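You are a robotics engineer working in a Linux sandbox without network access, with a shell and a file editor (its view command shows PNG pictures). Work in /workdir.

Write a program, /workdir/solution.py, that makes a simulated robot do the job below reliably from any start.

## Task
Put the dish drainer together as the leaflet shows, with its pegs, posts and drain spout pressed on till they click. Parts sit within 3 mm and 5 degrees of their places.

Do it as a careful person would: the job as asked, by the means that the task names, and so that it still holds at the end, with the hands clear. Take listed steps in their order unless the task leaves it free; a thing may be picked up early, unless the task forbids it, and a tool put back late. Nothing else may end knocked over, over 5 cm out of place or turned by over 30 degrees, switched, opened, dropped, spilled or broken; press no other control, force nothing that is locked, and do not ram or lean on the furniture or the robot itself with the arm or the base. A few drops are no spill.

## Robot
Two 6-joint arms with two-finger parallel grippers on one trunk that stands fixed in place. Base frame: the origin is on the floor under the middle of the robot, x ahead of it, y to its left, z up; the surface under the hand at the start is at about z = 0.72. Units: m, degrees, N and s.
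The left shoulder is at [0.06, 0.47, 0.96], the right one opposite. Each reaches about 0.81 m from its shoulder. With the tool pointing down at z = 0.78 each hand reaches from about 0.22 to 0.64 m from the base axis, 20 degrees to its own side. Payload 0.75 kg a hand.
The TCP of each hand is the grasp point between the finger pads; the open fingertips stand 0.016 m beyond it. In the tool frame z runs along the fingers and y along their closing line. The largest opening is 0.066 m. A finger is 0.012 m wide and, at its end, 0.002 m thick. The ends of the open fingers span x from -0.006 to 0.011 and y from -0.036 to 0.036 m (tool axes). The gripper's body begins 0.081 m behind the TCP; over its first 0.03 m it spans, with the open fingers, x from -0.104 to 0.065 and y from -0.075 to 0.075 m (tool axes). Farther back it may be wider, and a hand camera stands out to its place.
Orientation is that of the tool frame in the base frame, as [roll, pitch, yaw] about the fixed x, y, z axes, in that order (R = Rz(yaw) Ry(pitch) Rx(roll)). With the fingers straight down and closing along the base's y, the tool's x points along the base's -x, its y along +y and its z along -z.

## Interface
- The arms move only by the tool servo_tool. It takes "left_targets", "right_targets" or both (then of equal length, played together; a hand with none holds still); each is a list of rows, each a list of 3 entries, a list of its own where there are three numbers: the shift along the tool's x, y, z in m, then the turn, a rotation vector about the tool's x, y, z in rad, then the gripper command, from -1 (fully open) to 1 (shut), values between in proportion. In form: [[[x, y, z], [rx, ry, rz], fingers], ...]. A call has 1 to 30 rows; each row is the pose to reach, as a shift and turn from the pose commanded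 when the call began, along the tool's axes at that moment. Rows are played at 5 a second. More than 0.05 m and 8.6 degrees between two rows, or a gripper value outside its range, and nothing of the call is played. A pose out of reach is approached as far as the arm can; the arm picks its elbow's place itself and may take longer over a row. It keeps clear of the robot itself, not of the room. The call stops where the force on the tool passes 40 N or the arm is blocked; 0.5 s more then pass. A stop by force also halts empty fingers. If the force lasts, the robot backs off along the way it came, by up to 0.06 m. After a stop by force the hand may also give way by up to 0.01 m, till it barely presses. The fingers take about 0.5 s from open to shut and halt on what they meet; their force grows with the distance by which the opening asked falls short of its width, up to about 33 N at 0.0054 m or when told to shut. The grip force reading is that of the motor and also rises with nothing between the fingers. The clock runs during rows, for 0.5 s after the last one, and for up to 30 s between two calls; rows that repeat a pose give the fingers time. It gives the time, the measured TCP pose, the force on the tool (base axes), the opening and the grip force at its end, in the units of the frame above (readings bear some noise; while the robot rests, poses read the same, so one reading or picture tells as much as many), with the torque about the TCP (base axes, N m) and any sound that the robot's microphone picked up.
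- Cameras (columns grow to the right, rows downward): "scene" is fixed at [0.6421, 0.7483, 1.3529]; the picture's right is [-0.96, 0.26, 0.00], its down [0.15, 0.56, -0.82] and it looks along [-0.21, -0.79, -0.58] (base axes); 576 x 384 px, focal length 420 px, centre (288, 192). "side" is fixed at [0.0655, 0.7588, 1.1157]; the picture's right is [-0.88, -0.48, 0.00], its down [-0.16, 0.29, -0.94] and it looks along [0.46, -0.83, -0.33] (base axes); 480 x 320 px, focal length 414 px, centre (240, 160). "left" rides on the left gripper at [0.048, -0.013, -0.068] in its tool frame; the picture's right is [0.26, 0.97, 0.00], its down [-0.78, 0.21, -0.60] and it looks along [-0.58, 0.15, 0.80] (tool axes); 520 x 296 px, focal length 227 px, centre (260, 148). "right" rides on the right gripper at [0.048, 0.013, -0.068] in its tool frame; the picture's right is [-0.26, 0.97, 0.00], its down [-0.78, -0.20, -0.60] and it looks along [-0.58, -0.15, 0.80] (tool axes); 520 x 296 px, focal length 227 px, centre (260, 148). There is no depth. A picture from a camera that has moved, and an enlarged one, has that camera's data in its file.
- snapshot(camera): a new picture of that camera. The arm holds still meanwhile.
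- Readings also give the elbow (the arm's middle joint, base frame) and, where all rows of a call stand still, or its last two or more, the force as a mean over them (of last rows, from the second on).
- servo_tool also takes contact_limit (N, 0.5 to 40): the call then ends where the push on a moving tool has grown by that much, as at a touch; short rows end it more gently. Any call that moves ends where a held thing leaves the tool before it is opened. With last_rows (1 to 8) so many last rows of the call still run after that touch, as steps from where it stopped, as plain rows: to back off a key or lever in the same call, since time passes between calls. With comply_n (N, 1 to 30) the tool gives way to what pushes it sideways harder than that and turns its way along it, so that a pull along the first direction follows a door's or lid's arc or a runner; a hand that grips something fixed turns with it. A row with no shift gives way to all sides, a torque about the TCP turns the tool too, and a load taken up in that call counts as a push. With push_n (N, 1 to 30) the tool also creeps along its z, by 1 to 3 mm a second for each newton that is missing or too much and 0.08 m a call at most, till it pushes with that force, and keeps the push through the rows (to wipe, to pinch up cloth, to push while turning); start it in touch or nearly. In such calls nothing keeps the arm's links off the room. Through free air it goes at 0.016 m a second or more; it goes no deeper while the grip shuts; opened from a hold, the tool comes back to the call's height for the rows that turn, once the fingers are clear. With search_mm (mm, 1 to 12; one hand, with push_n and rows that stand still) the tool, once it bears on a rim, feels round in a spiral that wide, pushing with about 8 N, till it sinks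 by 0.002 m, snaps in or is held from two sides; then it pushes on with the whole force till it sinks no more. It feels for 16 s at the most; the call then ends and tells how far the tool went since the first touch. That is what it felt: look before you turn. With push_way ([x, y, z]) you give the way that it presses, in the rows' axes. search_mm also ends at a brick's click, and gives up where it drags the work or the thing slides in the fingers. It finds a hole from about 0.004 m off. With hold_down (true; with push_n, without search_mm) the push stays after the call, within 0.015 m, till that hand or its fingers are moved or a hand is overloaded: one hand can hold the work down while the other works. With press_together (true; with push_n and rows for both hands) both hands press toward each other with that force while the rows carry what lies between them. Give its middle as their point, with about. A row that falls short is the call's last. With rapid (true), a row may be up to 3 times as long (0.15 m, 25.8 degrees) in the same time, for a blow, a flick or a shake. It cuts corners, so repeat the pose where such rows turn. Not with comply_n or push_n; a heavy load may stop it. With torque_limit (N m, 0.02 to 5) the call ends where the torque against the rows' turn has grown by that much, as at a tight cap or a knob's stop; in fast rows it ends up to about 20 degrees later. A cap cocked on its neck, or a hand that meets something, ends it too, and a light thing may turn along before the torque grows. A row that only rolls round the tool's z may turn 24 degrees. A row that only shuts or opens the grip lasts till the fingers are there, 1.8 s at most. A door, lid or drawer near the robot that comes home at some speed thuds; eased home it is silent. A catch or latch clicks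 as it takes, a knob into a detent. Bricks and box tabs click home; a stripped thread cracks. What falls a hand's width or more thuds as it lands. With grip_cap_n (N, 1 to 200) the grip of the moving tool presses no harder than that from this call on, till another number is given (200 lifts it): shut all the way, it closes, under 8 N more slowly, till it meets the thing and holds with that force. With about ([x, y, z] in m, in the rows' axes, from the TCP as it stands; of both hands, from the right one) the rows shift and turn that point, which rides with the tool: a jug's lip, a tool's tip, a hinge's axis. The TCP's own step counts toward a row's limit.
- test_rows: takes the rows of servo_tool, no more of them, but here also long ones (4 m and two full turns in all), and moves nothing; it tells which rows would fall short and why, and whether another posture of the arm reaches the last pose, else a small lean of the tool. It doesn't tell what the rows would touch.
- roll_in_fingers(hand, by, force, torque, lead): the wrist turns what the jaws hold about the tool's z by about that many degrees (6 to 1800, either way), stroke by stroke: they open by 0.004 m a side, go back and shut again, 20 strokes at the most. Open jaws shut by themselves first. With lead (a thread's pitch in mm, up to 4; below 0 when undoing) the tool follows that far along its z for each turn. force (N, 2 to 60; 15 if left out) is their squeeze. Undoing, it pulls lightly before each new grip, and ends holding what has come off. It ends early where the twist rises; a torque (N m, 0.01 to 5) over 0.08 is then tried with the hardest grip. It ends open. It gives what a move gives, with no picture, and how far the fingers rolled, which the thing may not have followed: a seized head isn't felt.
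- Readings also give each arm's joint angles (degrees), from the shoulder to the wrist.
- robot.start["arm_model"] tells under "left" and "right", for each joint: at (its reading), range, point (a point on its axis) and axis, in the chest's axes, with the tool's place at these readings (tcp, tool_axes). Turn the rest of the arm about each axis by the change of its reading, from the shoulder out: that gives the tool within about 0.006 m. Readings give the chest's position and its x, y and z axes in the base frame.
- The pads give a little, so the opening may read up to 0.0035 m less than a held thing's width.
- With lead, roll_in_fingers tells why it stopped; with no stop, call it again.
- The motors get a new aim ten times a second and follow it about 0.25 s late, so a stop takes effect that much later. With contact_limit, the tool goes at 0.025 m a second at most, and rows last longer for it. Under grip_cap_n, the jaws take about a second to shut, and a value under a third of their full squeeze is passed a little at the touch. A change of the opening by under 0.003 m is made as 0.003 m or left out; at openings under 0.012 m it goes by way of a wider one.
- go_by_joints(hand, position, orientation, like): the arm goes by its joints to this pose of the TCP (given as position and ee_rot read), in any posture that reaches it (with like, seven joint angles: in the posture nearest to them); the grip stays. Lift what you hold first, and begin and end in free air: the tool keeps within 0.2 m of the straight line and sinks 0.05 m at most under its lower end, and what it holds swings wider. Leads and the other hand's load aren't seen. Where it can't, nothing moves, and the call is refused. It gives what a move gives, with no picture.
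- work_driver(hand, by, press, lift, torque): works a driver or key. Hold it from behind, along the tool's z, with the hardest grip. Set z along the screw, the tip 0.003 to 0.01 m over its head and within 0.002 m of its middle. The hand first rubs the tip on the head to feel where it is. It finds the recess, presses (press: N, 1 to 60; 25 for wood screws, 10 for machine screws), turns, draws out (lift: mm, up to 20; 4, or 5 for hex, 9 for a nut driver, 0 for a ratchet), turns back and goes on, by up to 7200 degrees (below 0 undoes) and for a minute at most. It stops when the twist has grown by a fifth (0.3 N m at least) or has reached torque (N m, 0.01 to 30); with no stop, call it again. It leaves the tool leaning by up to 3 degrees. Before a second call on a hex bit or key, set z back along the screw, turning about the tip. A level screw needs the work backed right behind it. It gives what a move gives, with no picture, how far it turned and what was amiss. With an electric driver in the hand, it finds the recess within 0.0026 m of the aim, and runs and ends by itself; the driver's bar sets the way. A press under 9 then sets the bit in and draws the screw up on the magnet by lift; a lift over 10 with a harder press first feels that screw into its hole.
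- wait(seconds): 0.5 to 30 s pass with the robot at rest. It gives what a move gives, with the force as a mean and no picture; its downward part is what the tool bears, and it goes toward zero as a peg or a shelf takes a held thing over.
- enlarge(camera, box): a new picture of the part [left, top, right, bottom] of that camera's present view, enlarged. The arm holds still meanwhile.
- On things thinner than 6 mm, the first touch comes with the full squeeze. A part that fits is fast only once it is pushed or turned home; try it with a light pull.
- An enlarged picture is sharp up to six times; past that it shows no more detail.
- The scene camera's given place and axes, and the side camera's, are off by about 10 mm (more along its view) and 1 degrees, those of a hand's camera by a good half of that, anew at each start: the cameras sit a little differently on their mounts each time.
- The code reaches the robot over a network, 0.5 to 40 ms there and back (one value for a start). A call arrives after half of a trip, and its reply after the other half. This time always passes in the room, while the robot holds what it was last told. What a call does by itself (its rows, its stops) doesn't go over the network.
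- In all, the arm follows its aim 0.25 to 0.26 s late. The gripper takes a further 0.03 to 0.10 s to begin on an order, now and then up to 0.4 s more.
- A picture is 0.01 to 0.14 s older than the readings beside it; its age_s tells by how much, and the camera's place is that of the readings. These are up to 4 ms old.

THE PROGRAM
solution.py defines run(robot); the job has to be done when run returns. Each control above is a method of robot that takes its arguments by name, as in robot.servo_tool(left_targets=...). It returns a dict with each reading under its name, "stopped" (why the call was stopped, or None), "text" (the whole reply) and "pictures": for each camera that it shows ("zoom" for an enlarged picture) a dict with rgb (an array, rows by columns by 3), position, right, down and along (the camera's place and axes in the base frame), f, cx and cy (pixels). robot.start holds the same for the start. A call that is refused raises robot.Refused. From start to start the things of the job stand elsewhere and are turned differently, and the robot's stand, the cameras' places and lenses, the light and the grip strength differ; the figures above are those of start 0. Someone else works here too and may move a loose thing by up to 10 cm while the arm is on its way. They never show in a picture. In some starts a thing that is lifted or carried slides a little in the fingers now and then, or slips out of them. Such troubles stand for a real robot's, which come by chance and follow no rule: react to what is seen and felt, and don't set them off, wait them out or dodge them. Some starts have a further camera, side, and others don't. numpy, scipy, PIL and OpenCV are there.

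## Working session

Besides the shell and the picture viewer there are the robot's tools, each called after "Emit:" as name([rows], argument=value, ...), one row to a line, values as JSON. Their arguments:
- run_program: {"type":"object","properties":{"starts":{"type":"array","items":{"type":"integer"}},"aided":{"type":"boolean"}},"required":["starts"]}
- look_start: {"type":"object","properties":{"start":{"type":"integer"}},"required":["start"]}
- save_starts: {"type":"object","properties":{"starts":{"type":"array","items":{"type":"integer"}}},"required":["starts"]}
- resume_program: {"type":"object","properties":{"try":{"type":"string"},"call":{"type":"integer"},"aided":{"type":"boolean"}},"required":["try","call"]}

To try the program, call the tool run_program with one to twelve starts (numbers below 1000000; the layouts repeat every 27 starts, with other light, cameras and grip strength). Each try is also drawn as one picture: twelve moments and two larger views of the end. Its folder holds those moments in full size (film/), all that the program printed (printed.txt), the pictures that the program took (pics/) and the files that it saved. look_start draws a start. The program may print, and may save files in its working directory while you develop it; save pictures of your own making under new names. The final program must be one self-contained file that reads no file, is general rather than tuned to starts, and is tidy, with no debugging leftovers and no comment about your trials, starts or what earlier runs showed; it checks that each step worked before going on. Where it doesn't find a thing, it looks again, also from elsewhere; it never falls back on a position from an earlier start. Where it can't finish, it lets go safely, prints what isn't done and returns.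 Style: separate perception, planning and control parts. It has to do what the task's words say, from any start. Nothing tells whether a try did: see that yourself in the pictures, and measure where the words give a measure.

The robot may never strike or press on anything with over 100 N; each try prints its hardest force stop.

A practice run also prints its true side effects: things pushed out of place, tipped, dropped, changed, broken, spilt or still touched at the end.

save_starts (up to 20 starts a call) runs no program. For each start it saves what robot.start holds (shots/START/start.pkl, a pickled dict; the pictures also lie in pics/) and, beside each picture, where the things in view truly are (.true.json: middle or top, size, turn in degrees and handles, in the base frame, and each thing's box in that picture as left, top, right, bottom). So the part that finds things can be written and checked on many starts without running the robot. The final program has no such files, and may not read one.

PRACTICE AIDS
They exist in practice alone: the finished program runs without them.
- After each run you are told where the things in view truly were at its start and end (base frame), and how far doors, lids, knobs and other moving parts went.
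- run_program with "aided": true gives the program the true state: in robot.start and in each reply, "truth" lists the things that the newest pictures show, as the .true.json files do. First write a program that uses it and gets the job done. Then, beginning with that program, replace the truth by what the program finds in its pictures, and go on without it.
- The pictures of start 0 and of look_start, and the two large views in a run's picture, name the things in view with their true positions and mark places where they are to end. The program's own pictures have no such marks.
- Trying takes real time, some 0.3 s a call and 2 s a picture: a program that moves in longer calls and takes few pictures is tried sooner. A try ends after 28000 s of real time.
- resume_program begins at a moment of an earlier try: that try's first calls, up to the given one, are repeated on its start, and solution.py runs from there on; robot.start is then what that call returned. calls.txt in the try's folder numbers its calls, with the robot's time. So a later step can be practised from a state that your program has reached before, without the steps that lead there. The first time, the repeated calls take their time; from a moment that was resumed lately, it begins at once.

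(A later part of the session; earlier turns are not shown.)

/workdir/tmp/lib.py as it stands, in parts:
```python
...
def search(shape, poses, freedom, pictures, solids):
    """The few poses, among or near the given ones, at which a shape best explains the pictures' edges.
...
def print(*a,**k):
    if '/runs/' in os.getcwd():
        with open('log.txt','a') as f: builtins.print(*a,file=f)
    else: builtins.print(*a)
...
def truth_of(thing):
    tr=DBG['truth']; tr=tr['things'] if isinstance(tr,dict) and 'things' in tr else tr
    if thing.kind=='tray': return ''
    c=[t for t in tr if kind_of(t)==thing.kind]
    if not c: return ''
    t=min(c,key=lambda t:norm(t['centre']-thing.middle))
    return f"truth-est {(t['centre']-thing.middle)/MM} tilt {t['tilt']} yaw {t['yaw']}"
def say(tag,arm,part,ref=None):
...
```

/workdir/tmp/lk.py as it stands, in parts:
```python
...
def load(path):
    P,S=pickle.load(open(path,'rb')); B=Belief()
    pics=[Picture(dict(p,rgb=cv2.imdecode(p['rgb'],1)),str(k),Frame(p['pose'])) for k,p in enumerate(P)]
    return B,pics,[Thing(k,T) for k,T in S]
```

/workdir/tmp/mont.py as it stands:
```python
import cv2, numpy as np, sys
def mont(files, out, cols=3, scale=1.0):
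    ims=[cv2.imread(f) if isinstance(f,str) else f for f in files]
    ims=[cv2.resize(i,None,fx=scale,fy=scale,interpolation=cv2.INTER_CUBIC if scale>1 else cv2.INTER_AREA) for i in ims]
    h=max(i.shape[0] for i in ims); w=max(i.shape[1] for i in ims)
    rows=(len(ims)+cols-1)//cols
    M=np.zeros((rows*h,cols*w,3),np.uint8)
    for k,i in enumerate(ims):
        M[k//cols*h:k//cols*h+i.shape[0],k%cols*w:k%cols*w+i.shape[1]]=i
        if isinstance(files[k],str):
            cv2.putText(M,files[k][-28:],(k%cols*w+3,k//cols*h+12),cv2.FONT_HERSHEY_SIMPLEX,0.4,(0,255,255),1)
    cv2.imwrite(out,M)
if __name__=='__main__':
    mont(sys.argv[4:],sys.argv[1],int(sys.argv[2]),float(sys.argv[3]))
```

```bash
cd /workdir; awk '/===== peg/{n++} n>=2' runs/024_start35/log.txt | sed -E 's/ +/ /g; s/truth-est/T/' | cut -c1-170 | head -70
```

```text
[573s L86] ===== peg 0 r tilt 0 roll -0 q [15, 23, 110, -2, 47, 14] at [0, 0, 70] -> r tilt 0 roll 0 q [53, 36, 84, -2, 61, 52]
[614s L93] aim w 14.7 F [ 3. 2. -0.] off [ 0.32 -1.35 19.7 ] [-0.08 0.09 0.16] sup 0.80 T [-3.1 3.55 0.98] tilt 0 yaw 33.0
[615s L93] aim w 14.7 F [ 0. -0. 2.] off [ 1.04 -0.89 17.7 ] [-0.13 -0.01 0.06] sup 0.80 T [-3.29 3.46 0.97] tilt 0 yaw 33.0
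[616s L93] aim w 14.7 F [-1. -0. 3.] off [ 0.58 -0.8 17.4 ] [-0.11 -0.04 0.03] sup 0.80 T [-3.57 3.86 1.28] tilt 0 yaw 33.0
[617s L93] aim w 14.7 F [0. 1. 3.] off [ 0.61 -0.31 16.19] [-0.08 -0.06 -0.04] sup 0.80 T [-3.24 3.17 1.48] tilt 0 yaw 33.0
[617s L93] peck w 14.7 F [-0. -1. 2.] off [-0.16 0.6 12.86] [0.17 0.08 0.03] sup 0.80 T [-3.2 4.13 0.82] tilt 0 yaw 33.0
[618s L93] peck w 14.7 F [-1. -1. 3.] off [-0.35 0.33 11.46] [0.17 0.11 0.03] sup 0.80 T [-3.51 4.03 1.22] tilt 0 yaw 33.0
[619s L93] peck w 14.7 F [-1. -1. 6.] off [-0.19 -0.24 10.66] [0.08 0.1 0.04] sup 0.80 T [-3.74 3.59 1.02] tilt 0 yaw 33.0
[619s L94] seen w 14.7 F [-1. -1. 6.] off [-0.46 -0.33 10.47] [-0.1 0.41 0.01] sup 0.72 T [-3.72 3.67 1.24] tilt 0 yaw 33.0
[620s L94] sink 2 w 14.7 F [-1. -2. 5.] off [-0.25 -0.44 10.27] [-0.12 0.3 0.01] sup 0.72 T [-3.7 3.53 1.44] tilt 0 yaw 33.0
[621s L94] sink 1 w 14.7 F [-2. -2. 6.] off [-0.24 0.14 8.35] [0.08 0.04 0.11] sup 0.72 T [-3.56 3.97 1.36] tilt 0 yaw 33.0
[622s L94] sink 0 w 14.7 F [-2. -2. 7.] off [-0.38 -0.17 7.64] [0.05 0.04 0.1 ] sup 0.72 T [-3.86 3.86 1.06] tilt 0 yaw 33.0
[622s L94] sink 2 w 14.7 F [-0. -0. 8.] off [-0.26 -0.23 7.45] [0.06 0.01 0.1 ] sup 0.72 T [-3.84 3.75 1.26] tilt 0 yaw 33.0
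[623s L94] sink 1 w 14.7 F [2. 2. 9.] off [-0.09 -0.54 6.15] [-0.16 -0.02 0.11] sup 0.72 T [-3.82 3.56 1.56] tilt 0 yaw 34.0
[624s L94] sink 3 w 14.7 F [-4. -5. 8.] off [-0.02 -0.46 6.05] [-0.14 -0.02 0.11] sup 0.72 T [-3.72 3.56 1.66] tilt 0 yaw 33.0
[624s L94] sink 5 w 14.7 F [-0. -0. 10.] off [-0.02 -0.65 6.04] [-0.19 -0.02 0.11] sup 0.72 T [-3.83 3.45 1.66] tilt 0 yaw 34.0
[625s L94] sink 7 w 14.7 F [ 1. 1. 12.] off [-0.02 -0.65 6.04] [-0.19 -0.02 0.11] sup 0.72 T [-3.83 3.45 1.66] tilt 0 yaw 34.0
[625s L95] sunk w 14.7 F [ 1. 1. 12.] off [-0.03 -0.11 6. ] [0.1 0.11 0.1 ] sup 0.73 T [-3.59 3.52 1.73] tilt 0 yaw 34.0
[627s L96] press 8.5 [393.13 -53.7 ] 0.1 [0.9 2.6 0.6] w 14.7 F [5. 6. 5.] off [-0.05 -0.21 5.93] [-0.03 -0.08 0.02] sup 0.71 T [-3.61 3.73 1.78] tilt 0 yaw 33.0
[628s L97] press 12.0 [393.04 -53.68] 0.1 [-0.1 2.7 0.4] w 14.7 F [2. 2. 9.] off [-0.2 -0.29 5.63] [-0.07 -0.26 -0.01] sup 0.71 T [-3.79 3.9 2.08] tilt 0 yaw 33.0
[629s L98] press 15.5 [393.05 -53.61] 0.1 [0. 2.4 0. ] w 14.7 F [-1. -2. 14.] off [-0.36 -0.27 4.82] [-0.23 -0.16 -0.13] sup 0.71 T [-3.74 4. 1.88] tilt 0 yaw 33.0
[630s L99] press 19.0 [393.05 -53.62] 0.1 [0. 2.4 0.4] w 14.7 F [-2. -5. 18.] off [-0.31 -0.28 3.93] [-0.05 -0.17 -0.16] sup 0.70 T [-3.83 3.87 1.77] tilt 0 yaw 33.0
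[631s L100] press 22.5 [393.05 -53.6 ] 0.1 [0.2 1.6 0. ] w 14.7 F [ 2. 1. 20.] off [-0.4 -0.32 3.66] [ 0.01 -0.13 -0.18] sup 0.71 T [-3.93 3.83 2.04] tilt 0 yaw 33.0
[632s L101] press 26.0 [393.04 -53.64] 0.1 [0.1 1.2 1.1] w 14.7 F [ 4. 4. 16.] off [-0.39 -0.33 1.3 ] [-1.15 0.02 -0.16] sup 0.74 T [-4.11 4.47 1.41] tilt 1 yaw 34.0
[633s L102] press 29.5 [393.13 -53.64] 0.1 [0.4 1.4 0.5] w 15.0 F [-3. -4. 26.] off [-0.5 -0.36 -0.07] [-0.9 -0.04 -0.24] sup 0.74 T [-4.49 4.42 1.78] tilt 1 yaw 34.0
[634s L103] follow peg [0.68, 0.74] True
[634s L103] press 33.0 [393.13 -53.65] 0.1 [0.4 1.8 0.5] w 15.2 F [-1. -3. 26.] off [-0.41 -0.27 -0.11] [-0.45 -0.12 0.08] sup 0.75 T [-3.68 4.19 1.8 ] tilt 1 yaw 34.0
[635s L104] press 36.5 [393.14 -53.71] 0.1 [0.3 1.3 0.3] w 15.4 F [ 2. -2. 27.] off [-0.94 -0.35 -4.93] [-0.36 -0.14 0.15] sup 0.63 T [-4.16 4.5 6.64] tilt 1 yaw 34.0
[636s L105] press 40.0 [393.21 -53.78] 0.1 [-0.2 0.5 0.6] w 16.1 F [ 2. -0. 27.] off [ -1.01 -0.27 -10.05] [-0.11 0.24 0.34] sup 0.56 T [-4.11 4.29 11.75] tilt 0 yaw 34.0
[637s L106] press 43.5 [393.22 -53.83] 0.1 [0.3 1.1 0.1] w 16.6 F [ 7. 7. 28.] off [ -0.92 -0.44 -16.6 ] [ 0.22 -0.02 -0.07] sup 0.49 T [-4.55 4.12 18.32] tilt 0 yaw 34.0
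[638s L107] follow peg [0.44, 0.49] True
[638s L107] press 47.0 [393.27 -53.81] 0.1 [0.6 1.7 0.7] w 16.6 F [ 9. 9. 28.] off [ -0.61 -0.48 -20.06] [ 0.26 0.02 -0.06] sup 0.47 T [-4.39 3.79 21.77] tilt 0 yaw 34.0
[643s L108] follow peg [0.37, 0.37] True
[643s L108] NOT YET peg [ -0.11 0.43 -21.52] [0.21 1.06 0.04] T [-2.23 2.68 23.23] tilt 0 yaw 34.0
[659s L112] follow peg [0.42, 0.44] True
[662s L113] follow peg [0.35, 0.45] True
[666s L114] sunk w 16.1 F [ 4. 5. -1.] off [ 0.07 0.16 -19.73] [ 0.26 -1.03 -0.09] sup 0.44 T [-3.28 3.85 21.51] tilt 0 yaw 34.0
[668s L115] follow peg [0.42, 0.51] True
[668s L115] press 8.5 [391.51 -54.36] 0.1 [ 3.6 -2.1 2.5] w 16.1 F [7. 7. 3.] off [ -1.69 -0.42 -20.83] [-0.01 0.23 0.43] sup 0.46 T [-4.05 4.18 22.61] tilt 0 yaw 34.0
[669s L116] press 12.0 [391.61 -54.34] 0.1 [ 3.1 -2. 1.5] w 16.1 F [6. 6. 8.] off [ -2.05 -0.66 -20.5 ] [-0.33 0.48 0.43] sup 0.51 T [-4.22 4.28 22.29] tilt 1 yaw 34.0
[670s L117] press 15.5 [391.75 -54.33] 0.1 [ 2.6 -2.1 1.5] w 16.1 F [-1. -3. 16.] off [ -2.23 -0.53 -20.11] [-0.27 0.51 0.23] sup 0.51 T [-4.41 4.44 21.9 ] tilt 0 yaw 34.
[670s L118] follow peg [0.5, 0.56] True
[670s L118] press 19.0 [391.78 -54.34] 0.1 [ 3.5 -0.5 1.9] w 16.1 F [-1. -1. 19.] off [ -0.5 -0.1 -17.31] [ 0.39 -2.97 1.77] sup 0.56 T [-5.5 5.24 19.16] tilt 0 yaw 34.0
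[671s L119] follow peg [0.54, 0.57] True
[671s L119] press 22.5 [391.81 -54.33] 0.1 [ 3. -1.7 1.6] w 16.1 F [ 4. 4. 17.] off [ -0.69 0.04 -15.21] [ 0.58 -2.3 0.07] sup 0.58 T [-5.25 4.95 17.04] tilt 0 yaw 33.0
[672s L120] follow peg [0.6, 0.63] True
[672s L120] press 26.0 [391.77 -54.28] 0.0 [ 3.7 -1.7 2.7] w 15.9 F [ 8. 6. 14.] off [ -0.95 0.06 -14.11] [ 0.54 -2.37 -0.13] sup 0.63 T [-5.37 5.14 15.94] tilt 0 yaw 33.
[673s L121] follow peg [0.61, 0.64] True
[673s L121] press 29.5 [391.73 -54.2 ] 0.0 [ 3.1 -2. 2.1] w 16.1 F [ 6. 4. 25.] off [ -1.21 -0.04 -13.99] [ 0.52 -1.87 -0.32] sup 0.61 T [-5.26 4.87 15.8 ] tilt 0 yaw 33.
[674s L122] press 33.0 [391.76 -54.2 ] -0.0 [ 3.4 -1.3 1.8] w 16.1 F [ 6. 5. 25.] off [ -1.12 -0.28 -15.3 ] [ 0.34 -1.8 -0.51] sup 0.60 T [-5.21 4.69 17.11] tilt 0 yaw 33
[675s L123] follow peg [0.54, 0.58] True
[675s L123] press 36.5 [391.82 -54.32] 0.0 [ 1.6 -1.9 1.5] w 16.8 F [ 6. 6. 27.] off [ -0.79 0.1 -19.25] [ 0.54 -2.44 -0.44] sup 0.58 T [-5.28 5.12 21.08] tilt 0 yaw 33.0
[676s L124] follow peg [0.37, 0.52] True
[676s L124] press 40.0 [391.84 -54.37] -0.0 [ 2.3 -1.9 1.4] w 17.0 F [ 8. 7. 27.] off [ -1.07 -0.19 -25.5 ] [ 0.38 -1.18 -0.45] sup 0.52 T [-4.82 4.49 27.29] tilt 0 yaw 3
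[677s L125] follow peg [0.35, 0.52] True
[677s L125] press 43.5 [391.8 -54.48] -0.0 [ 3. -1.6 1.5] w 17.3 F [10. 8. 26.] off [ 0.61 -0.33 -29.75] [ 0.22 -3.16 -0.86] sup 0.52 T [-4.79 4.63 31.6 ] tilt 0 yaw 33.0
[678s L125] follow peg [0.13, -1] False
[678s L125] press 47.0 [391.8 -54.48] -0.0 [ 2. -1.3 1.4] w 17.9 F [ 5. 4. 28.] off [ 1.6 1.51 -38.94] [ 0.33 -1.16 -0.13] sup -1.00 T [-1.61 3.92 40.72] tilt 0 yaw 33.0
[682s L126] follow peg [0.44, 0.44] True
[682s L126] NOT YET peg [ 1.07 -0.12 -39.08] [-0.74 0.16 0.23] T [-1.18 2.92 40.87] tilt 1 yaw 33.0
[694s L131] follow peg [0.37, 0.41] True
[697s L132] follow peg [0.29, 0.51] True
[716s L132] follow tray [0.12, 0.13] False
Trying the peg again: the tray isn't where it was
[719s L133] follow peg board [0.27, 0.27] False
[719s L133] follow rail [0.32, 0.32] False
[719s L133] follow spout [0.33, 0.33] False
[719s L133] scan [ 0.39 -0.06 0.74] [ 0.11 65. ] {'anyhow': True}
 TEXT ['stopped in row 8 (right hand): the held thing left the tool; the commanded pose is now the measured one']
[727s L134] FOUND tray 0.59(le.63 ri.73 sc.49 si.59 c0.80) [ 379 -124 743] yaw 4 up 1.00 16s
```

```bash
cd /workdir; cat > tmp/pf.py <<'E'
import glob,re,sys
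for f in sorted(glob.glob('/workdir/runs/%s*/log.txt'%sys.argv[1])):
    out=[];kind='?';seq=[];heard=False
    for l in open(f):
        m=re.search(r'===== (\w+)',l)
        if m: kind=m.group(1)
        if 'heard' in l: heard=True
        m=re.search(r'\] press ([\d.]+).* w ([\d.]+) F \[([^\]]*)\] off \[([^\]]*)\]',l)
        if m: seq.append((float(m.group(1)),[float(x) for x in m.group(3).split()],float(m.group(4).split()[2])))
        if ('DONE' in l or 'NOT YET' in l):
            if seq: out.append(f"{kind[:2]}:{seq[-1][0]:.0f}/{max(abs(s[1][1 if kind=='spout' else 2]) for s in seq):.0f}/{seq[-2][2] if len(seq)>1 else 9:.1f}>{seq[-1][2]:.1f}{'' if heard else '!'}")
            seq=[];heard=False
    if out: print(f.split('/')[-2],*out[:10])
E
python3 tmp/pf.py 0; grep -rh "heard" runs/*/log.txt | sort | uniq -c
```

```text
023_start27 pe:25/20/4.4>0.3
023_start36 pe:17/13/4.9>0.6 pe:17/15/5.2>0.6
024_start27 pe:26/21/4.2>0.4 pe:30/19/4.4>0.8 pe:26/19/4.8>0.4 sp:22/29/1.4>1.1 po:16/11/1.2>0.1 po:22/21/1.0>-0.0 po:26/22/0.8>-0.2 po:16/15/1.1>0.1
024_start35 pe:16/11/5.2>1.2 pe:47/28/-16.6>-20.1! pe:47/28/-29.8>-38.9! pe:47/28/-4.1>-9.7! pe:47/30/-6.3>-14.4! pe:47/28/-11.8>-18.3! pe:47/27/-16.0>-26.0! pe:44/32/-24.2>-23.9!
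024_start36 pe:16/13/4.6>0.5 pe:19/14/4.7>1.0 pe:26/19/4.2>0.4
024_start41 pe:22/18/3.8>0.2 pe:19/17/4.5>0.5 pe:16/12/4.8>0.8
     23    TEXT ['heard: snap']
      1    TEXT ['heard: thud', 'stops so far: 1', 'stopped in row 7 (right hand): the held thing left the tool; the commanded pose is now the measured one']
```

```bash
cd /workdir; awk '/===== divider/{n++} n>=1' runs/024_start41/log.txt | sed -E 's/ +/ /g; s/truth-est/T/' | cut -c1-200 | head -50
```

```text
[680s L148] ===== divider 7 l tilt 50 roll -0 q [-3, 39, 110, -66, 56, -37] at [0, -15, 45] >> l tilt 32 roll -3 q [-53, 34, 75, -21, 47, -128] | r tilt 48 roll -3 q [39, 17, 103, 56, 44, -92] at [0, 
[710s L153] follow divider [0.66, 0.69] True
[722s L154] follow divider [0.49, 0.54] True
 TEXT ['stops so far: 1', 'stopped in row 1 (right hand): the arm was blocked; the commanded pose is now the measured one']
Trying the divider again: stopped in row 1 (right hand): the arm was blocked; the commanded pose is now the measured one
[726s L156] ===== divider 6 l tilt 28 roll -0 q [-54, 35, 76, -20, 49, -128] at [0, -15, 44] >> l tilt 32 roll -3 q [-53, 34, 75, -21, 47, -128] | r tilt 48 roll -3 q [39, 17, 103, 57, 44, -92] at [0,
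 TEXT ['heard: thud', 'stops so far: 1', 'stopped in row 7 (right hand): the held thing left the tool; the commanded pose is now the measured one']
Trying the divider again: stopped in row 7 (right hand): the held thing left the tool; the commanded pose is now the measured one
[731s L158] ===== divider 6 l tilt 27 roll -0 q [-54, 35, 76, -20, 49, -128] at [0, -15, 44] >> l tilt 32 roll -3 q [-53, 34, 75, -21, 47, -128] | r tilt 48 roll -3 q [39, 17, 103, 57, 44, -91] at [0,
 TEXT ['stops so far: 1']
[754s L161] follow divider [0.08, 0.46] True
[784s L165] aim w 10.9 F [12. 5. 0.] off [ 0.31 0.27 71.04] [ 0.03 -0.17 -0.27] sup 0.47 T [-8.58 0.18 0.87] tilt 0 yaw -90.0
[785s L165] peck w 10.9 F [3. 0. 2.] off [-0.57 0.4 69.14] [ 0.02 0.05 -0.28] sup 0.47 T [-8.3 0.32 0.76] tilt 0 yaw -90.0
[786s L165] peck w 10.9 F [1. 1. 2.] off [-0.65 0.44 66.42] [ 0.11 0.01 -0.26] sup 0.47 T [-8.43 0.29 1.48] tilt 0 yaw -90.0
[786s L165] peck w 10.9 F [3. 0. 3.] off [-0.92 0.13 65.12] [ 0.1 0.03 -0.26] sup 0.47 T [-8.67 -0.01 0.78] tilt 0 yaw -90.0
[786s L166] seen w 10.9 F [3. 0. 3.] off [-1. 0.3 65.18] [ 0.07 -0.04 -0.29] sup 0.53 T [-8.84 0.21 0.72] tilt 0 yaw -90.0
[788s L166] sink 0 w 10.9 F [2. 1. 3.] off [-0.25 0.4 55.11] [ 0.06 -0.13 -0.11] sup 0.53 T [-8.19 0.37 0.8 ] tilt 0 yaw -90.0
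[788s L166] sink 0 w 10.9 F [2. 1. 2.] off [ 0.07 0.22 46.86] [ 0.04 -0.16 -0.25] sup 0.53 T [-8.92 0.24 1.05] tilt 0 yaw -90.0
[789s L166] sink 0 w 10.9 F [2. 1. 4.] off [-0.41 0.4 40.22] [ 0.06 -0.06 -0.2 ] sup 0.53 T [-9.33 0.43 0.68] tilt 0 yaw -90.0
[790s L166] sink 0 w 10.9 F [2. 0. 3.] off [-0.48 0.35 34.88] [ 0.08 -0.07 -0.16] sup 0.53 T [-9.42 0.38 1.02] tilt 0 yaw -90.0
[790s L166] sink 0 w 10.9 F [2. 0. 3.] off [-0.35 0.46 31.56] [ 0.08 -0.06 -0.16] sup 0.53 T [-9.3 0.51 0.34] tilt 0 yaw -90.0
[791s L166] sink 0 w 10.9 F [3. 1. 2.] off [ 0.23 0.43 28.03] [ 0.12 -0.11 -0.23] sup 0.53 T [-8.76 0.47 0.87] tilt 0 yaw -90.0
[792s L166] sink 0 w 10.9 F [2. 1. 3.] off [ 0.04 0.66 24.61] [ 0.12 -0.07 -0.18] sup 0.53 T [-8.93 0.71 1.29] tilt 0 yaw -90.0
[792s L166] sink 0 w 10.9 F [2. 1. 2.] off [ 0.52 0.94 20.88] [ 0.17 -0.16 -0.27] sup 0.53 T [-8.53 0.97 1.03] tilt 0 yaw -90.0
[793s L166] sink 0 w 10.9 F [-2. -0. 1.] off [ 0.88 0.92 17.24] [ 0.22 -0.33 -0.28] sup 0.53 T [-9.32 0.93 0.67] tilt 1 yaw -90.0
[794s L166] sink 0 w 10.9 F [-1. 0. 3.] off [ 0.36 0.67 14.53] [ 0.24 -0.21 -0.14] sup 0.53 T [-8.75 0.67 1.37] tilt 1 yaw -90.0
[795s L166] sink 0 w 10.9 F [-2. -0. 2.] off [ 0.7 0.81 12.51] [ 0.28 -0.32 -0.12] sup 0.53 T [-8.5 0.79 1.4 ] tilt 1 yaw -90.0
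[795s L166] sink 0 w 10.9 F [6. 3. 1.] off [-0.16 0.81 10.62] [ 0.24 -0.08 -0.33] sup 0.53 T [-9.17 0.82 1.28] tilt 0 yaw -90.0
[796s L166] sink 0 w 10.9 F [-1. -1. 3.] off [0.84 0.74 7.78] [ 0.21 -0.21 0.01] sup 0.53 T [-9.29 0.79 1.13] tilt 0 yaw -89.0
[797s L166] sink 0 w 10.9 F [2. 1. 2.] off [0.23 0.35 5.38] [ 0.14 -0.07 0.05] sup 0.53 T [-8.78 0.47 0.52] tilt 0 yaw -89.0
[798s L166] sink 0 w 10.9 F [2. 2. 3.] off [0.31 0.13 2.76] [ 0.12 -0.14 0.06] sup 0.53 T [-8.76 0.27 1.14] tilt 0 yaw -89.0
[798s L166] sink 2 w 10.9 F [2. 1. 4.] off [0.42 0.31 2.35] [ 0.17 -0.14 -0.01] sup 0.53 T [-8.66 0.42 0.55] tilt 0 yaw -89.0
[799s L166] sink 1 w 10.9 F [-2. -1. 2.] off [ 2.35 1.11 -2.84] [ 0.32 -0.51 0.06] sup 0.53 T [-9.04 0.13 0.75] tilt 1 yaw -89.0
[799s L167] sunk w 10.9 F [-2. -1. 2.] off [ 1.41 2.28 -2.4 ] [1.46 0.02 0.15] sup 0.53 T [-9.58 0.44 0.3 ] tilt 1 yaw -89.0
[804s L168] follow divider [0.4, 0.44] True
[804s L168] NOT YET divider [ 0.91 -1.62 -3.17] [1.02 1.61 0.27] T [-7.81 0.85 1.09] tilt 0 yaw -89.0
[818s L171] follow cup [0.06, 0.26] False
Trying the divider again: the cup isn't where it was
[818s L172] scan [ 0.58 -0.16 0.77] [ 0.11 65. ] {'anyhow': True}
[826s L173] no cup 0.37(le.46 ri.28 sc.34 si.49 c0.65) 0.33(le.56 ri.25 sc.27 si.41 c0.60) 11s
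[826s L173] scan [ 0.58 -0.16 0.77] [ 0.2 65. ] {'anyhow': True}
[839s L174] no cup 0.34(le.42 ri.33 sc.32 si.38 c0.65) 0.34(le.61 ri.29 sc.27 si.43 c0.60) 12s
[839s L174] scan [ 0.58 -0.16 0.77] [ 0.07 40. ] {'anyhow': True}
[852s L175] no cup 0.00 0.00 4s
[852s L175] no cup 0.00 0.00 4s
[852s L175] scan [ 0.58 -0.16 0.77] [ 0.11 80. ] {'anyhow': True}
[864s L176] no cup 0.39(le.47 ri.29 sc.33 si.54 c0.68) 0.31(le.44 ri.41 sc.42 si.25 c0.57) 0.41(le.73 ri.24 sc.28 si.65 c0.63) 15s
[864s L176] scan [0.47 0. ] [ 0.2 65. ] {'anyhow': True}
[880s L177] scan [0.42 0.34] [ 0.2 65. ] {'anyhow': True}
[896s L178] scan [ 0.5 -0.34] [ 0.2 65. ] {'anyhow': True}
```

```bash
cd /workdir && R=runs/024_start41; python3 tmp/mont.py tmp/m.jpg 2 0.65 $R/look154.jpg $R/look156.jpg $R/look157.jpg $R/look158.jpg; python3 - <<'E'
import pickle,numpy as np
np.set_printoptions(precision=1,suppress=True,linewidth=200)
for p in pickle.load(open('/workdir/runs/024_start41/plays.pkl','rb')):
    if 708<p['t']<740: print(p['side'][0],p['t'],p['held'],len(p['c']),np.degrees(p['c'][-1]),np.degrees(p['q']),p['F'])
E
```

```text
l 710.5 divider 36 [ -53.6   33.    74.1  -21.5   46.7 -128.1] [ -53.4   33.8   75.   -21.1   47.  -128.4] [-1.9  4.3  0.5]
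r 722.4 None 48 [ 36.8  10.5 105.3  56.6  47.5 -92. ] [ 33.7  11.4 105.1  56.2  46.7 -91.5] [ 8.5 -1.7  3. ]
r 724.5 None 6 [ 40.5  12.3 108.3  59.3  44.7 -93.6] [ 34.8  11.7 107.8  58.5  43.2 -93.2] [ 11.3 -11.5   8.8]
r 725.2 None 1 [ 42.   14.1 110.3  65.6  44.  -99. ] [ 34.8  13.2 109.6  64.6  42.2 -98.4] [ 14.  -14.8  13.2]
r 726.3 None 1 [ 42.8  14.4 110.5  65.7  44.3 -99.1] [ 34.9  13.6 109.8  65.8  42.2 -99.5] [1.8 2.6 0.2]
r 730.7 None 36 [ 13.6 -25.9 115.3   0.5  71.3  -0.1] [ 37.3   4.2 108.8  57.7  49.7 -88.1] [1.1 1.5 1. ]
r 739.7 None 31 [ 13.6 -25.9 115.3   0.5  71.3  -0.1] [ 13.5 -25.7 115.3   1.3  71.3  -0.8] [2.9 1.6 2.3]
```

View /workdir/tmp/m.jpg

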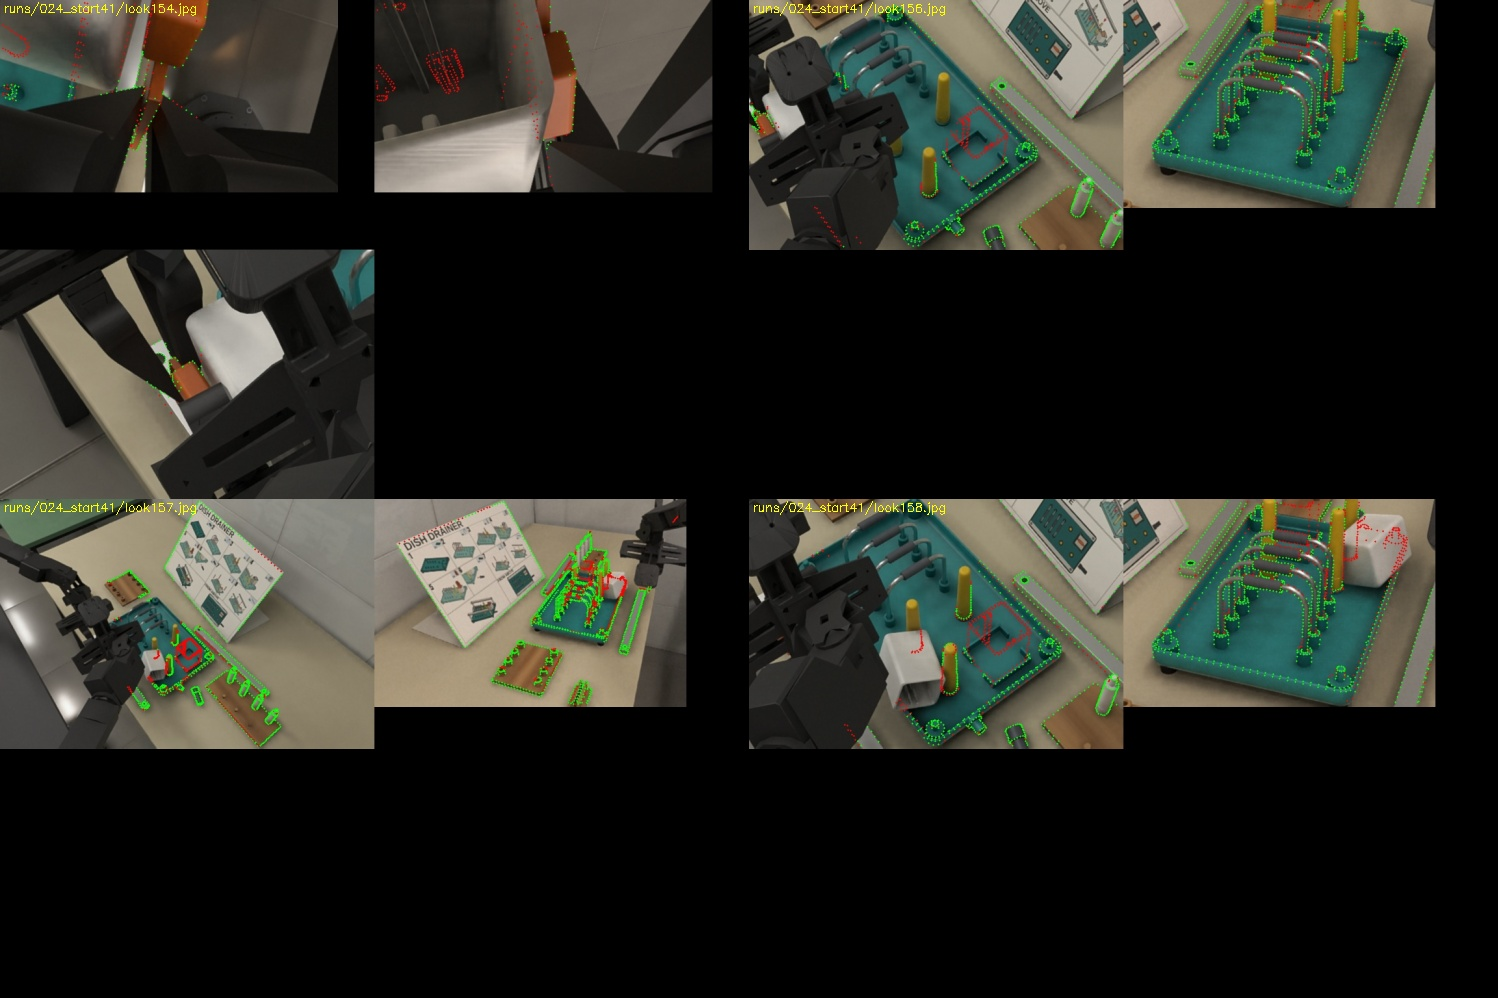

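```bash
cd /workdir && cat src/a_geom.py | sed -n 1,106p; cat src/fa_find.py; cat tmp/ed.py; cat tmp/t3.py tmp/all3.sh
```

```text
import collections
import contextlib
import functools
import itertools
import math
import re

import cv2
import numpy as np
from scipy import ndimage
from scipy.spatial import ConvexHull
from scipy.spatial.distance import cdist
from scipy.spatial.transform import Rotation

# =============================================================================
# Geometry: poses are 4 x 4 matrices, lengths are in metres, angles in radians.
# =============================================================================

MM = 1e-3
DEG = math.pi / 180
X, Y, Z = np.eye(3)


def unit(v):
    v = np.asarray(v, float)
    return v / np.maximum(np.linalg.norm(v, axis=-1, keepdims=True), 1e-12)


def norm(v):
    return float(np.linalg.norm(v))


def wrap(angle, period=2 * math.pi):
    return (angle + period / 2) % period - period / 2


def rot(vector):
    """The rotation matrix of a rotation vector."""
    return cv2.Rodrigues(np.asarray(vector, float))[0]


def rotvec(matrix):
    return Rotation.from_matrix(matrix[:3, :3]).as_rotvec()


def pose(position=(0, 0, 0), rotation=None):
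    T = np.eye(4)
    T[:3, 3] = position
    if rotation is not None:
        T[:3, :3] = rotation
    return T


def flat_pose(x, y, z, yaw):
    return pose((x, y, z), rot(Z * yaw))


def yaw_of(T):
    return math.atan2(T[1, 0], T[0, 0])


def inv(T):
    return pose(-T[:3, :3].T @ T[:3, 3], T[:3, :3].T)


def apply(T, points):
    return np.asarray(points, float) @ T[:3, :3].T + T[:3, 3]


def shifted(T, shift):
    return pose(T[:3, 3] + shift, T[:3, :3])


def nudged(T, step):
    """T shifted by step[:3] and turned about its own origin by step[3:], in outer axes."""
    return pose(T[:3, 3] + step[:3], rot(step[3:]) @ T[:3, :3])


def between(A, B):
    """The step that nudges pose A onto pose B."""
    return np.r_[B[:3, 3] - A[:3, 3], rotvec(B[:3, :3] @ A[:3, :3].T)]


def skew(v):
    return np.array([[0, -v[2], v[1]], [v[2], 0, -v[0]], [-v[1], v[0], 0]])


def turn_onto(a, b):
    """The least rotation that takes direction a to direction b."""
    a, b = unit(a), unit(b)
    axis = np.cross(a, b)
    if norm(axis) < 1e-9:
        axis = np.cross(a, X if abs(a[0]) < 0.9 else Y) * 1e-9
    return rot(unit(axis) * math.atan2(norm(np.cross(a, b)), a @ b))


def angle_between(a, b):
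    return math.acos(np.clip(unit(a) @ unit(b), -1, 1))


def twists(T):
    """Takes a small step of T in its own axes to the shift at the origin and the turn that it amounts to."""
    matrix = np.zeros((6, 6))
    matrix[:3, :3] = matrix[3:, 3:] = T[:3, :3]
    matrix[:3, 3:] = skew(T[:3, 3]) @ T[:3, :3]
    return matrix


# =============================================================================
# Perception, 3: searching the pictures for things whose place isn't known.
# =============================================================================

DIRECTIONS = 8
GUESSES = 150000
TOLERANCES = np.array([7, 4.5, 3, 2]) * MM
ROW_PITCH = spread((45, 45, 0), 0)  # A row of like features also fits when it is shifted by so much.
DICE = np.random.default_rng(0)
LEVEL, FREE = np.array([1, 1, 0.005, 0.01, 0.01, 1]), np.ones(6)


def prominence(shape):
    """For 5 x 5 x 5 lines of sight, how well each edge point shows: outlines best, hidden ones not at all."""
    table = []
    for line in itertools.product(range(-2, 3), repeat=3):
        eye = shape.middle + unit(np.add(line, 0.01))
        rays = shape.contour(eye) - eye
        aside = unit(np.cross(rays, shape.tangents)) * 1.5 * MM
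        outline = sum(np.isinf(shape.solids.cast(eye, rays + sign * aside)[0]) for sign in SIGNS) > 0
        table.append(shape.shows(eye) * np.where(outline, 1, 0.4))
    return np.array(table, np.float32)


def rests_of(thing):
    """The poses in which a thing lies on the plane z = 0, its middle over the origin."""
    turns = [turn_onto(up, Z) for up in SIDES_UP.get(thing.kind, [Z])]
    return [pose(-np.r_[(turn @ thing.shape.middle)[:2], (thing.shape.solids.wire @ turn[2]).min()], turn) for turn in turns]


def strewn(rests, centre, radius):
    """Random poses of a thing that lies in one of some ways around a place."""
    places = np.tile(pose(centre), (GUESSES, 1, 1))
    places[:, :2, 3] += DICE.uniform(-radius, radius, (GUESSES, 2))
    places[:, :3, :3] = Rotation.from_rotvec(Z * DICE.uniform(-math.pi, math.pi, (GUESSES, 1))).as_matrix()
    return places @ np.resize(rests, places.shape)


def scattered(poses, pivot, sigmas):
    """The poses, each shifted at random and turned about a point of its own."""
    steps = DICE.normal(size=(len(poses), 6)) * sigmas
    moved = poses.copy()
    moved[:, :3, :3] = Rotation.from_rotvec(steps[:, 3:]).as_matrix() @ poses[:, :3, :3]
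    moved[:, :3, 3] += steps[:, :3] + (poses - moved)[:, :3, :3] @ pivot
    return moved


def swarm(thing, poses):
    """Points that show where a thing would be in any of many poses."""
    return np.vstack([apply(T, thing.shape.points[k::30]) for k, T in enumerate(poses[:30])])


class EdgeMap:
    """For each direction, how far each pixel lies from such an edge in the colours of a shape."""

    def __init__(self, picture, shape, weights, solids):
        self.picture, self.shape, self.weights = picture, shape, weights
        grid = np.moveaxis(np.mgrid[:picture.size[0]:4, :picture.size[1]:4], 0, -1) + 1.5
        depth, paint = solids.cast(picture.eye, picture.rays(grid.reshape(-1, 2)))
        depth[np.isin(paint, shape.solids.paints)] = 0  # The edges of known things that look alike don't count.
        self.depth = ndimage.minimum_filter(depth.reshape(grid.shape[:2]), 3) + 5 * MM
        rgb = cv2.GaussianBlur(picture.rgb, (0, 0), 0.7)
        dy, dx = 2 * np.array(np.gradient(rgb @ STRESS_HUE, axis=(0, 1))) / (rgb.max(2, keepdims=True) + 25)
        angle = np.arctan2(2 * np.sum(dx * dy, 2), np.sum(dx ** 2 - dy ** 2, 2)) / 2
        edges = cv2.Canny(np.int16(dx * 1000), np.int16(dy * 1000), 35, 70, L2gradient=True) > 0
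        edges &= ndimage.maximum_filter(LIKENESS[shape.solids.paints].max(0)[paint_of(rgb)], 5) > 0.6
        sector = math.pi / DIRECTIONS
        self.distances = np.array([
            cv2.distanceTransform(np.uint8(~edges | (np.abs(wrap(angle - k * sector, math.pi)) > 0.8 * sector)), cv2.DIST_L2, 3).T
            for k in range(DIRECTIONS)])

    def agreement(self, poses, chosen, tolerance):
        """How well the chosen edge points lie on edges, for each of many poses."""
        picture, shape = self.picture, self.shape
        local = (inv(picture.camera.pose) @ poses)[:, :3].astype(np.float32)
        turn = local[..., :3].transpose(0, 2, 1)
        points = shape.points[chosen].astype(np.float32) @ turn + local[:, None, :, 3]
        across = np.cross(points, shape.tangents[chosen].astype(np.float32) @ turn)
        points += across * (shape.radii[chosen] / (np.linalg.norm(across, axis=2, keepdims=True) + 1e-9))
        depth = np.maximum(points[..., 2], MM)
        pixels = np.rint(points[..., :2] * (picture.f / depth[..., None]) + picture.centre).astype(np.int32)
        u, v = pixels[..., 0].clip(0, picture.size[0] - 1), pixels[..., 1].clip(0, picture.size[1] - 1)
        direction = np.rint(np.arctan2(across[..., 1], across[..., 0]) * (DIRECTIONS / math.pi)).astype(np.int32) % DIRECTIONS
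        sight = unit(np.einsum("nij,nj->ni", turn, -(local @ np.r_[shape.middle, 1])))
        weight = self.weights[:, chosen][np.rint(2.4 * sight + 2).astype(int) @ (25, 5, 1)]
        weight *= (u == pixels[..., 0]) & (v == pixels[..., 1]) & (depth < self.depth[u // 4, v // 4])
        miss = self.distances[direction, u, v] * depth / (picture.f * tolerance)
        return np.sum(weight * (np.exp(-miss ** 2 / 2) - 0.3), 1)


def search(shape, poses, freedom, pictures, solids):
    """The few poses, among or near the given ones, at which a shape best explains the pictures' edges.
    freedom tells in which of the six ways it can move."""
    weights = prominence(shape)
    maps = [EdgeMap(picture, shape, weights, solids) for picture in pictures]
    size = np.linalg.norm(shape.points - shape.middle, axis=1).max()
    for tolerance in TOLERANCES:
        order, scores = DICE.permutation(len(shape.points)), np.zeros(len(poses))
        for chosen, kept in zip(np.split(order, (10, 40, 140)), (12000, 2000, 400)):
            scores += sum(edges.agreement(poses, chosen, tolerance) for edges in maps)
            best = np.argsort(-scores)[:kept]
            poses, scores = poses[best], scores[best]
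        places = np.c_[poses @ np.r_[shape.middle, 1], poses[:, :3, shape.length_axis] * size]
        outdone = np.tril(cdist(places, places) < 20 * MM, -1).sum(1)
        leaders, poses = poses[(outdone == 0) & (scores > max(0.7 * scores[0], 8))], poses[outdone < 6][:100]
        jitter = np.repeat((0.7, 0.9 / size), 3) * tolerance * freedom
        poses = np.r_[poses, scattered(np.resize(poses, (6000, 4, 4)), shape.middle, jitter),
                      scattered(np.resize(poses[:6], (4000, 4, 4)), shape.middle, ROW_PITCH)]
    return [T for T in leaders if shape.solids.moved(T).gap(solids, MM) > -6 * MM][:3]
def sub(path,*pairs):
    path='/workdir/'+(path if '/' in path else 'src/'+path+'.py'); s=open(path).read()
    for a,b in zip(pairs[::2],pairs[1::2]):
        if isinstance(a,tuple):
            i=s.index(a[0]); j=s.index(a[1],i+1) if a[1] else len(s); s=s[:i]+b+s[j:]
        else:
            assert s.count(a)==1,(s.count(a),a); s=s.replace(a,b)
    open(path,'w').write(s)
from lib import *
import sys,types
for st in eval(sys.argv[1]):
    sc=scene_from_truth(types.SimpleNamespace(start=pickle.load(open(f'../shots/{st}/start.pkl','rb'))),st)
    P=Planner(sc); done=[]; line=f'{st} {sc.things[0].pose[:2,3]}'; t0=time.time()
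    for kind,base,seats in STEPS:
        base=[t for t in sc.things if t.kind==base][0]; K=KINDS[kind]
        line+=' '+kind[:3]
        for s in seats:
            home=base.pose@s; t=time.time()
            goal=(home,home[:3,2]*(K.mouth+HOVER),[a for a in sc.arms if kind!='spout' or P.hold(sc.other(a),base)])
            part,plan=min(((t,P.plan(t,*goal)) for t in sc.things if t.kind==kind and t not in done),key=lambda r:r[1].cost+norm(r[0].middle-home[:3,3]))
            show=len(sys.argv)>2 and (kind in sys.argv[2] or sys.argv[2]=='all')
            if not plan.first:
                so=P.stopover(part,*goal); line+=f' S{so.cost:.0f}'
                if so.first:
                    if show: print('   stopover',describe_plan(part,so),so.seat[:3,3])
                    sc.attach(part,sc.table,so.seat,spread(1,1)); plan=P.plan(part,*goal)
            line+=f' {plan.cost:.0f}'+('H' if plan.second else '')
            if show: print('  ',kind,f'{plan.cost:.1f} {time.time()-t:.1f}s',plan.first and describe_plan(part,plan))
            sc.attach(part,base,home,spread(1,1)); done.append(part)
    print(line,f'{time.time()-t0:.0f}s',flush=True)
cd /workdir; ./build.sh e5; cd tmp; export OMP_NUM_THREADS=1
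python3 t3.py "range(0,27,2)" > o1.txt & python3 t3.py "range(1,27,2)" > o2.txt; wait; sort -n o1.txt o2.txt
```

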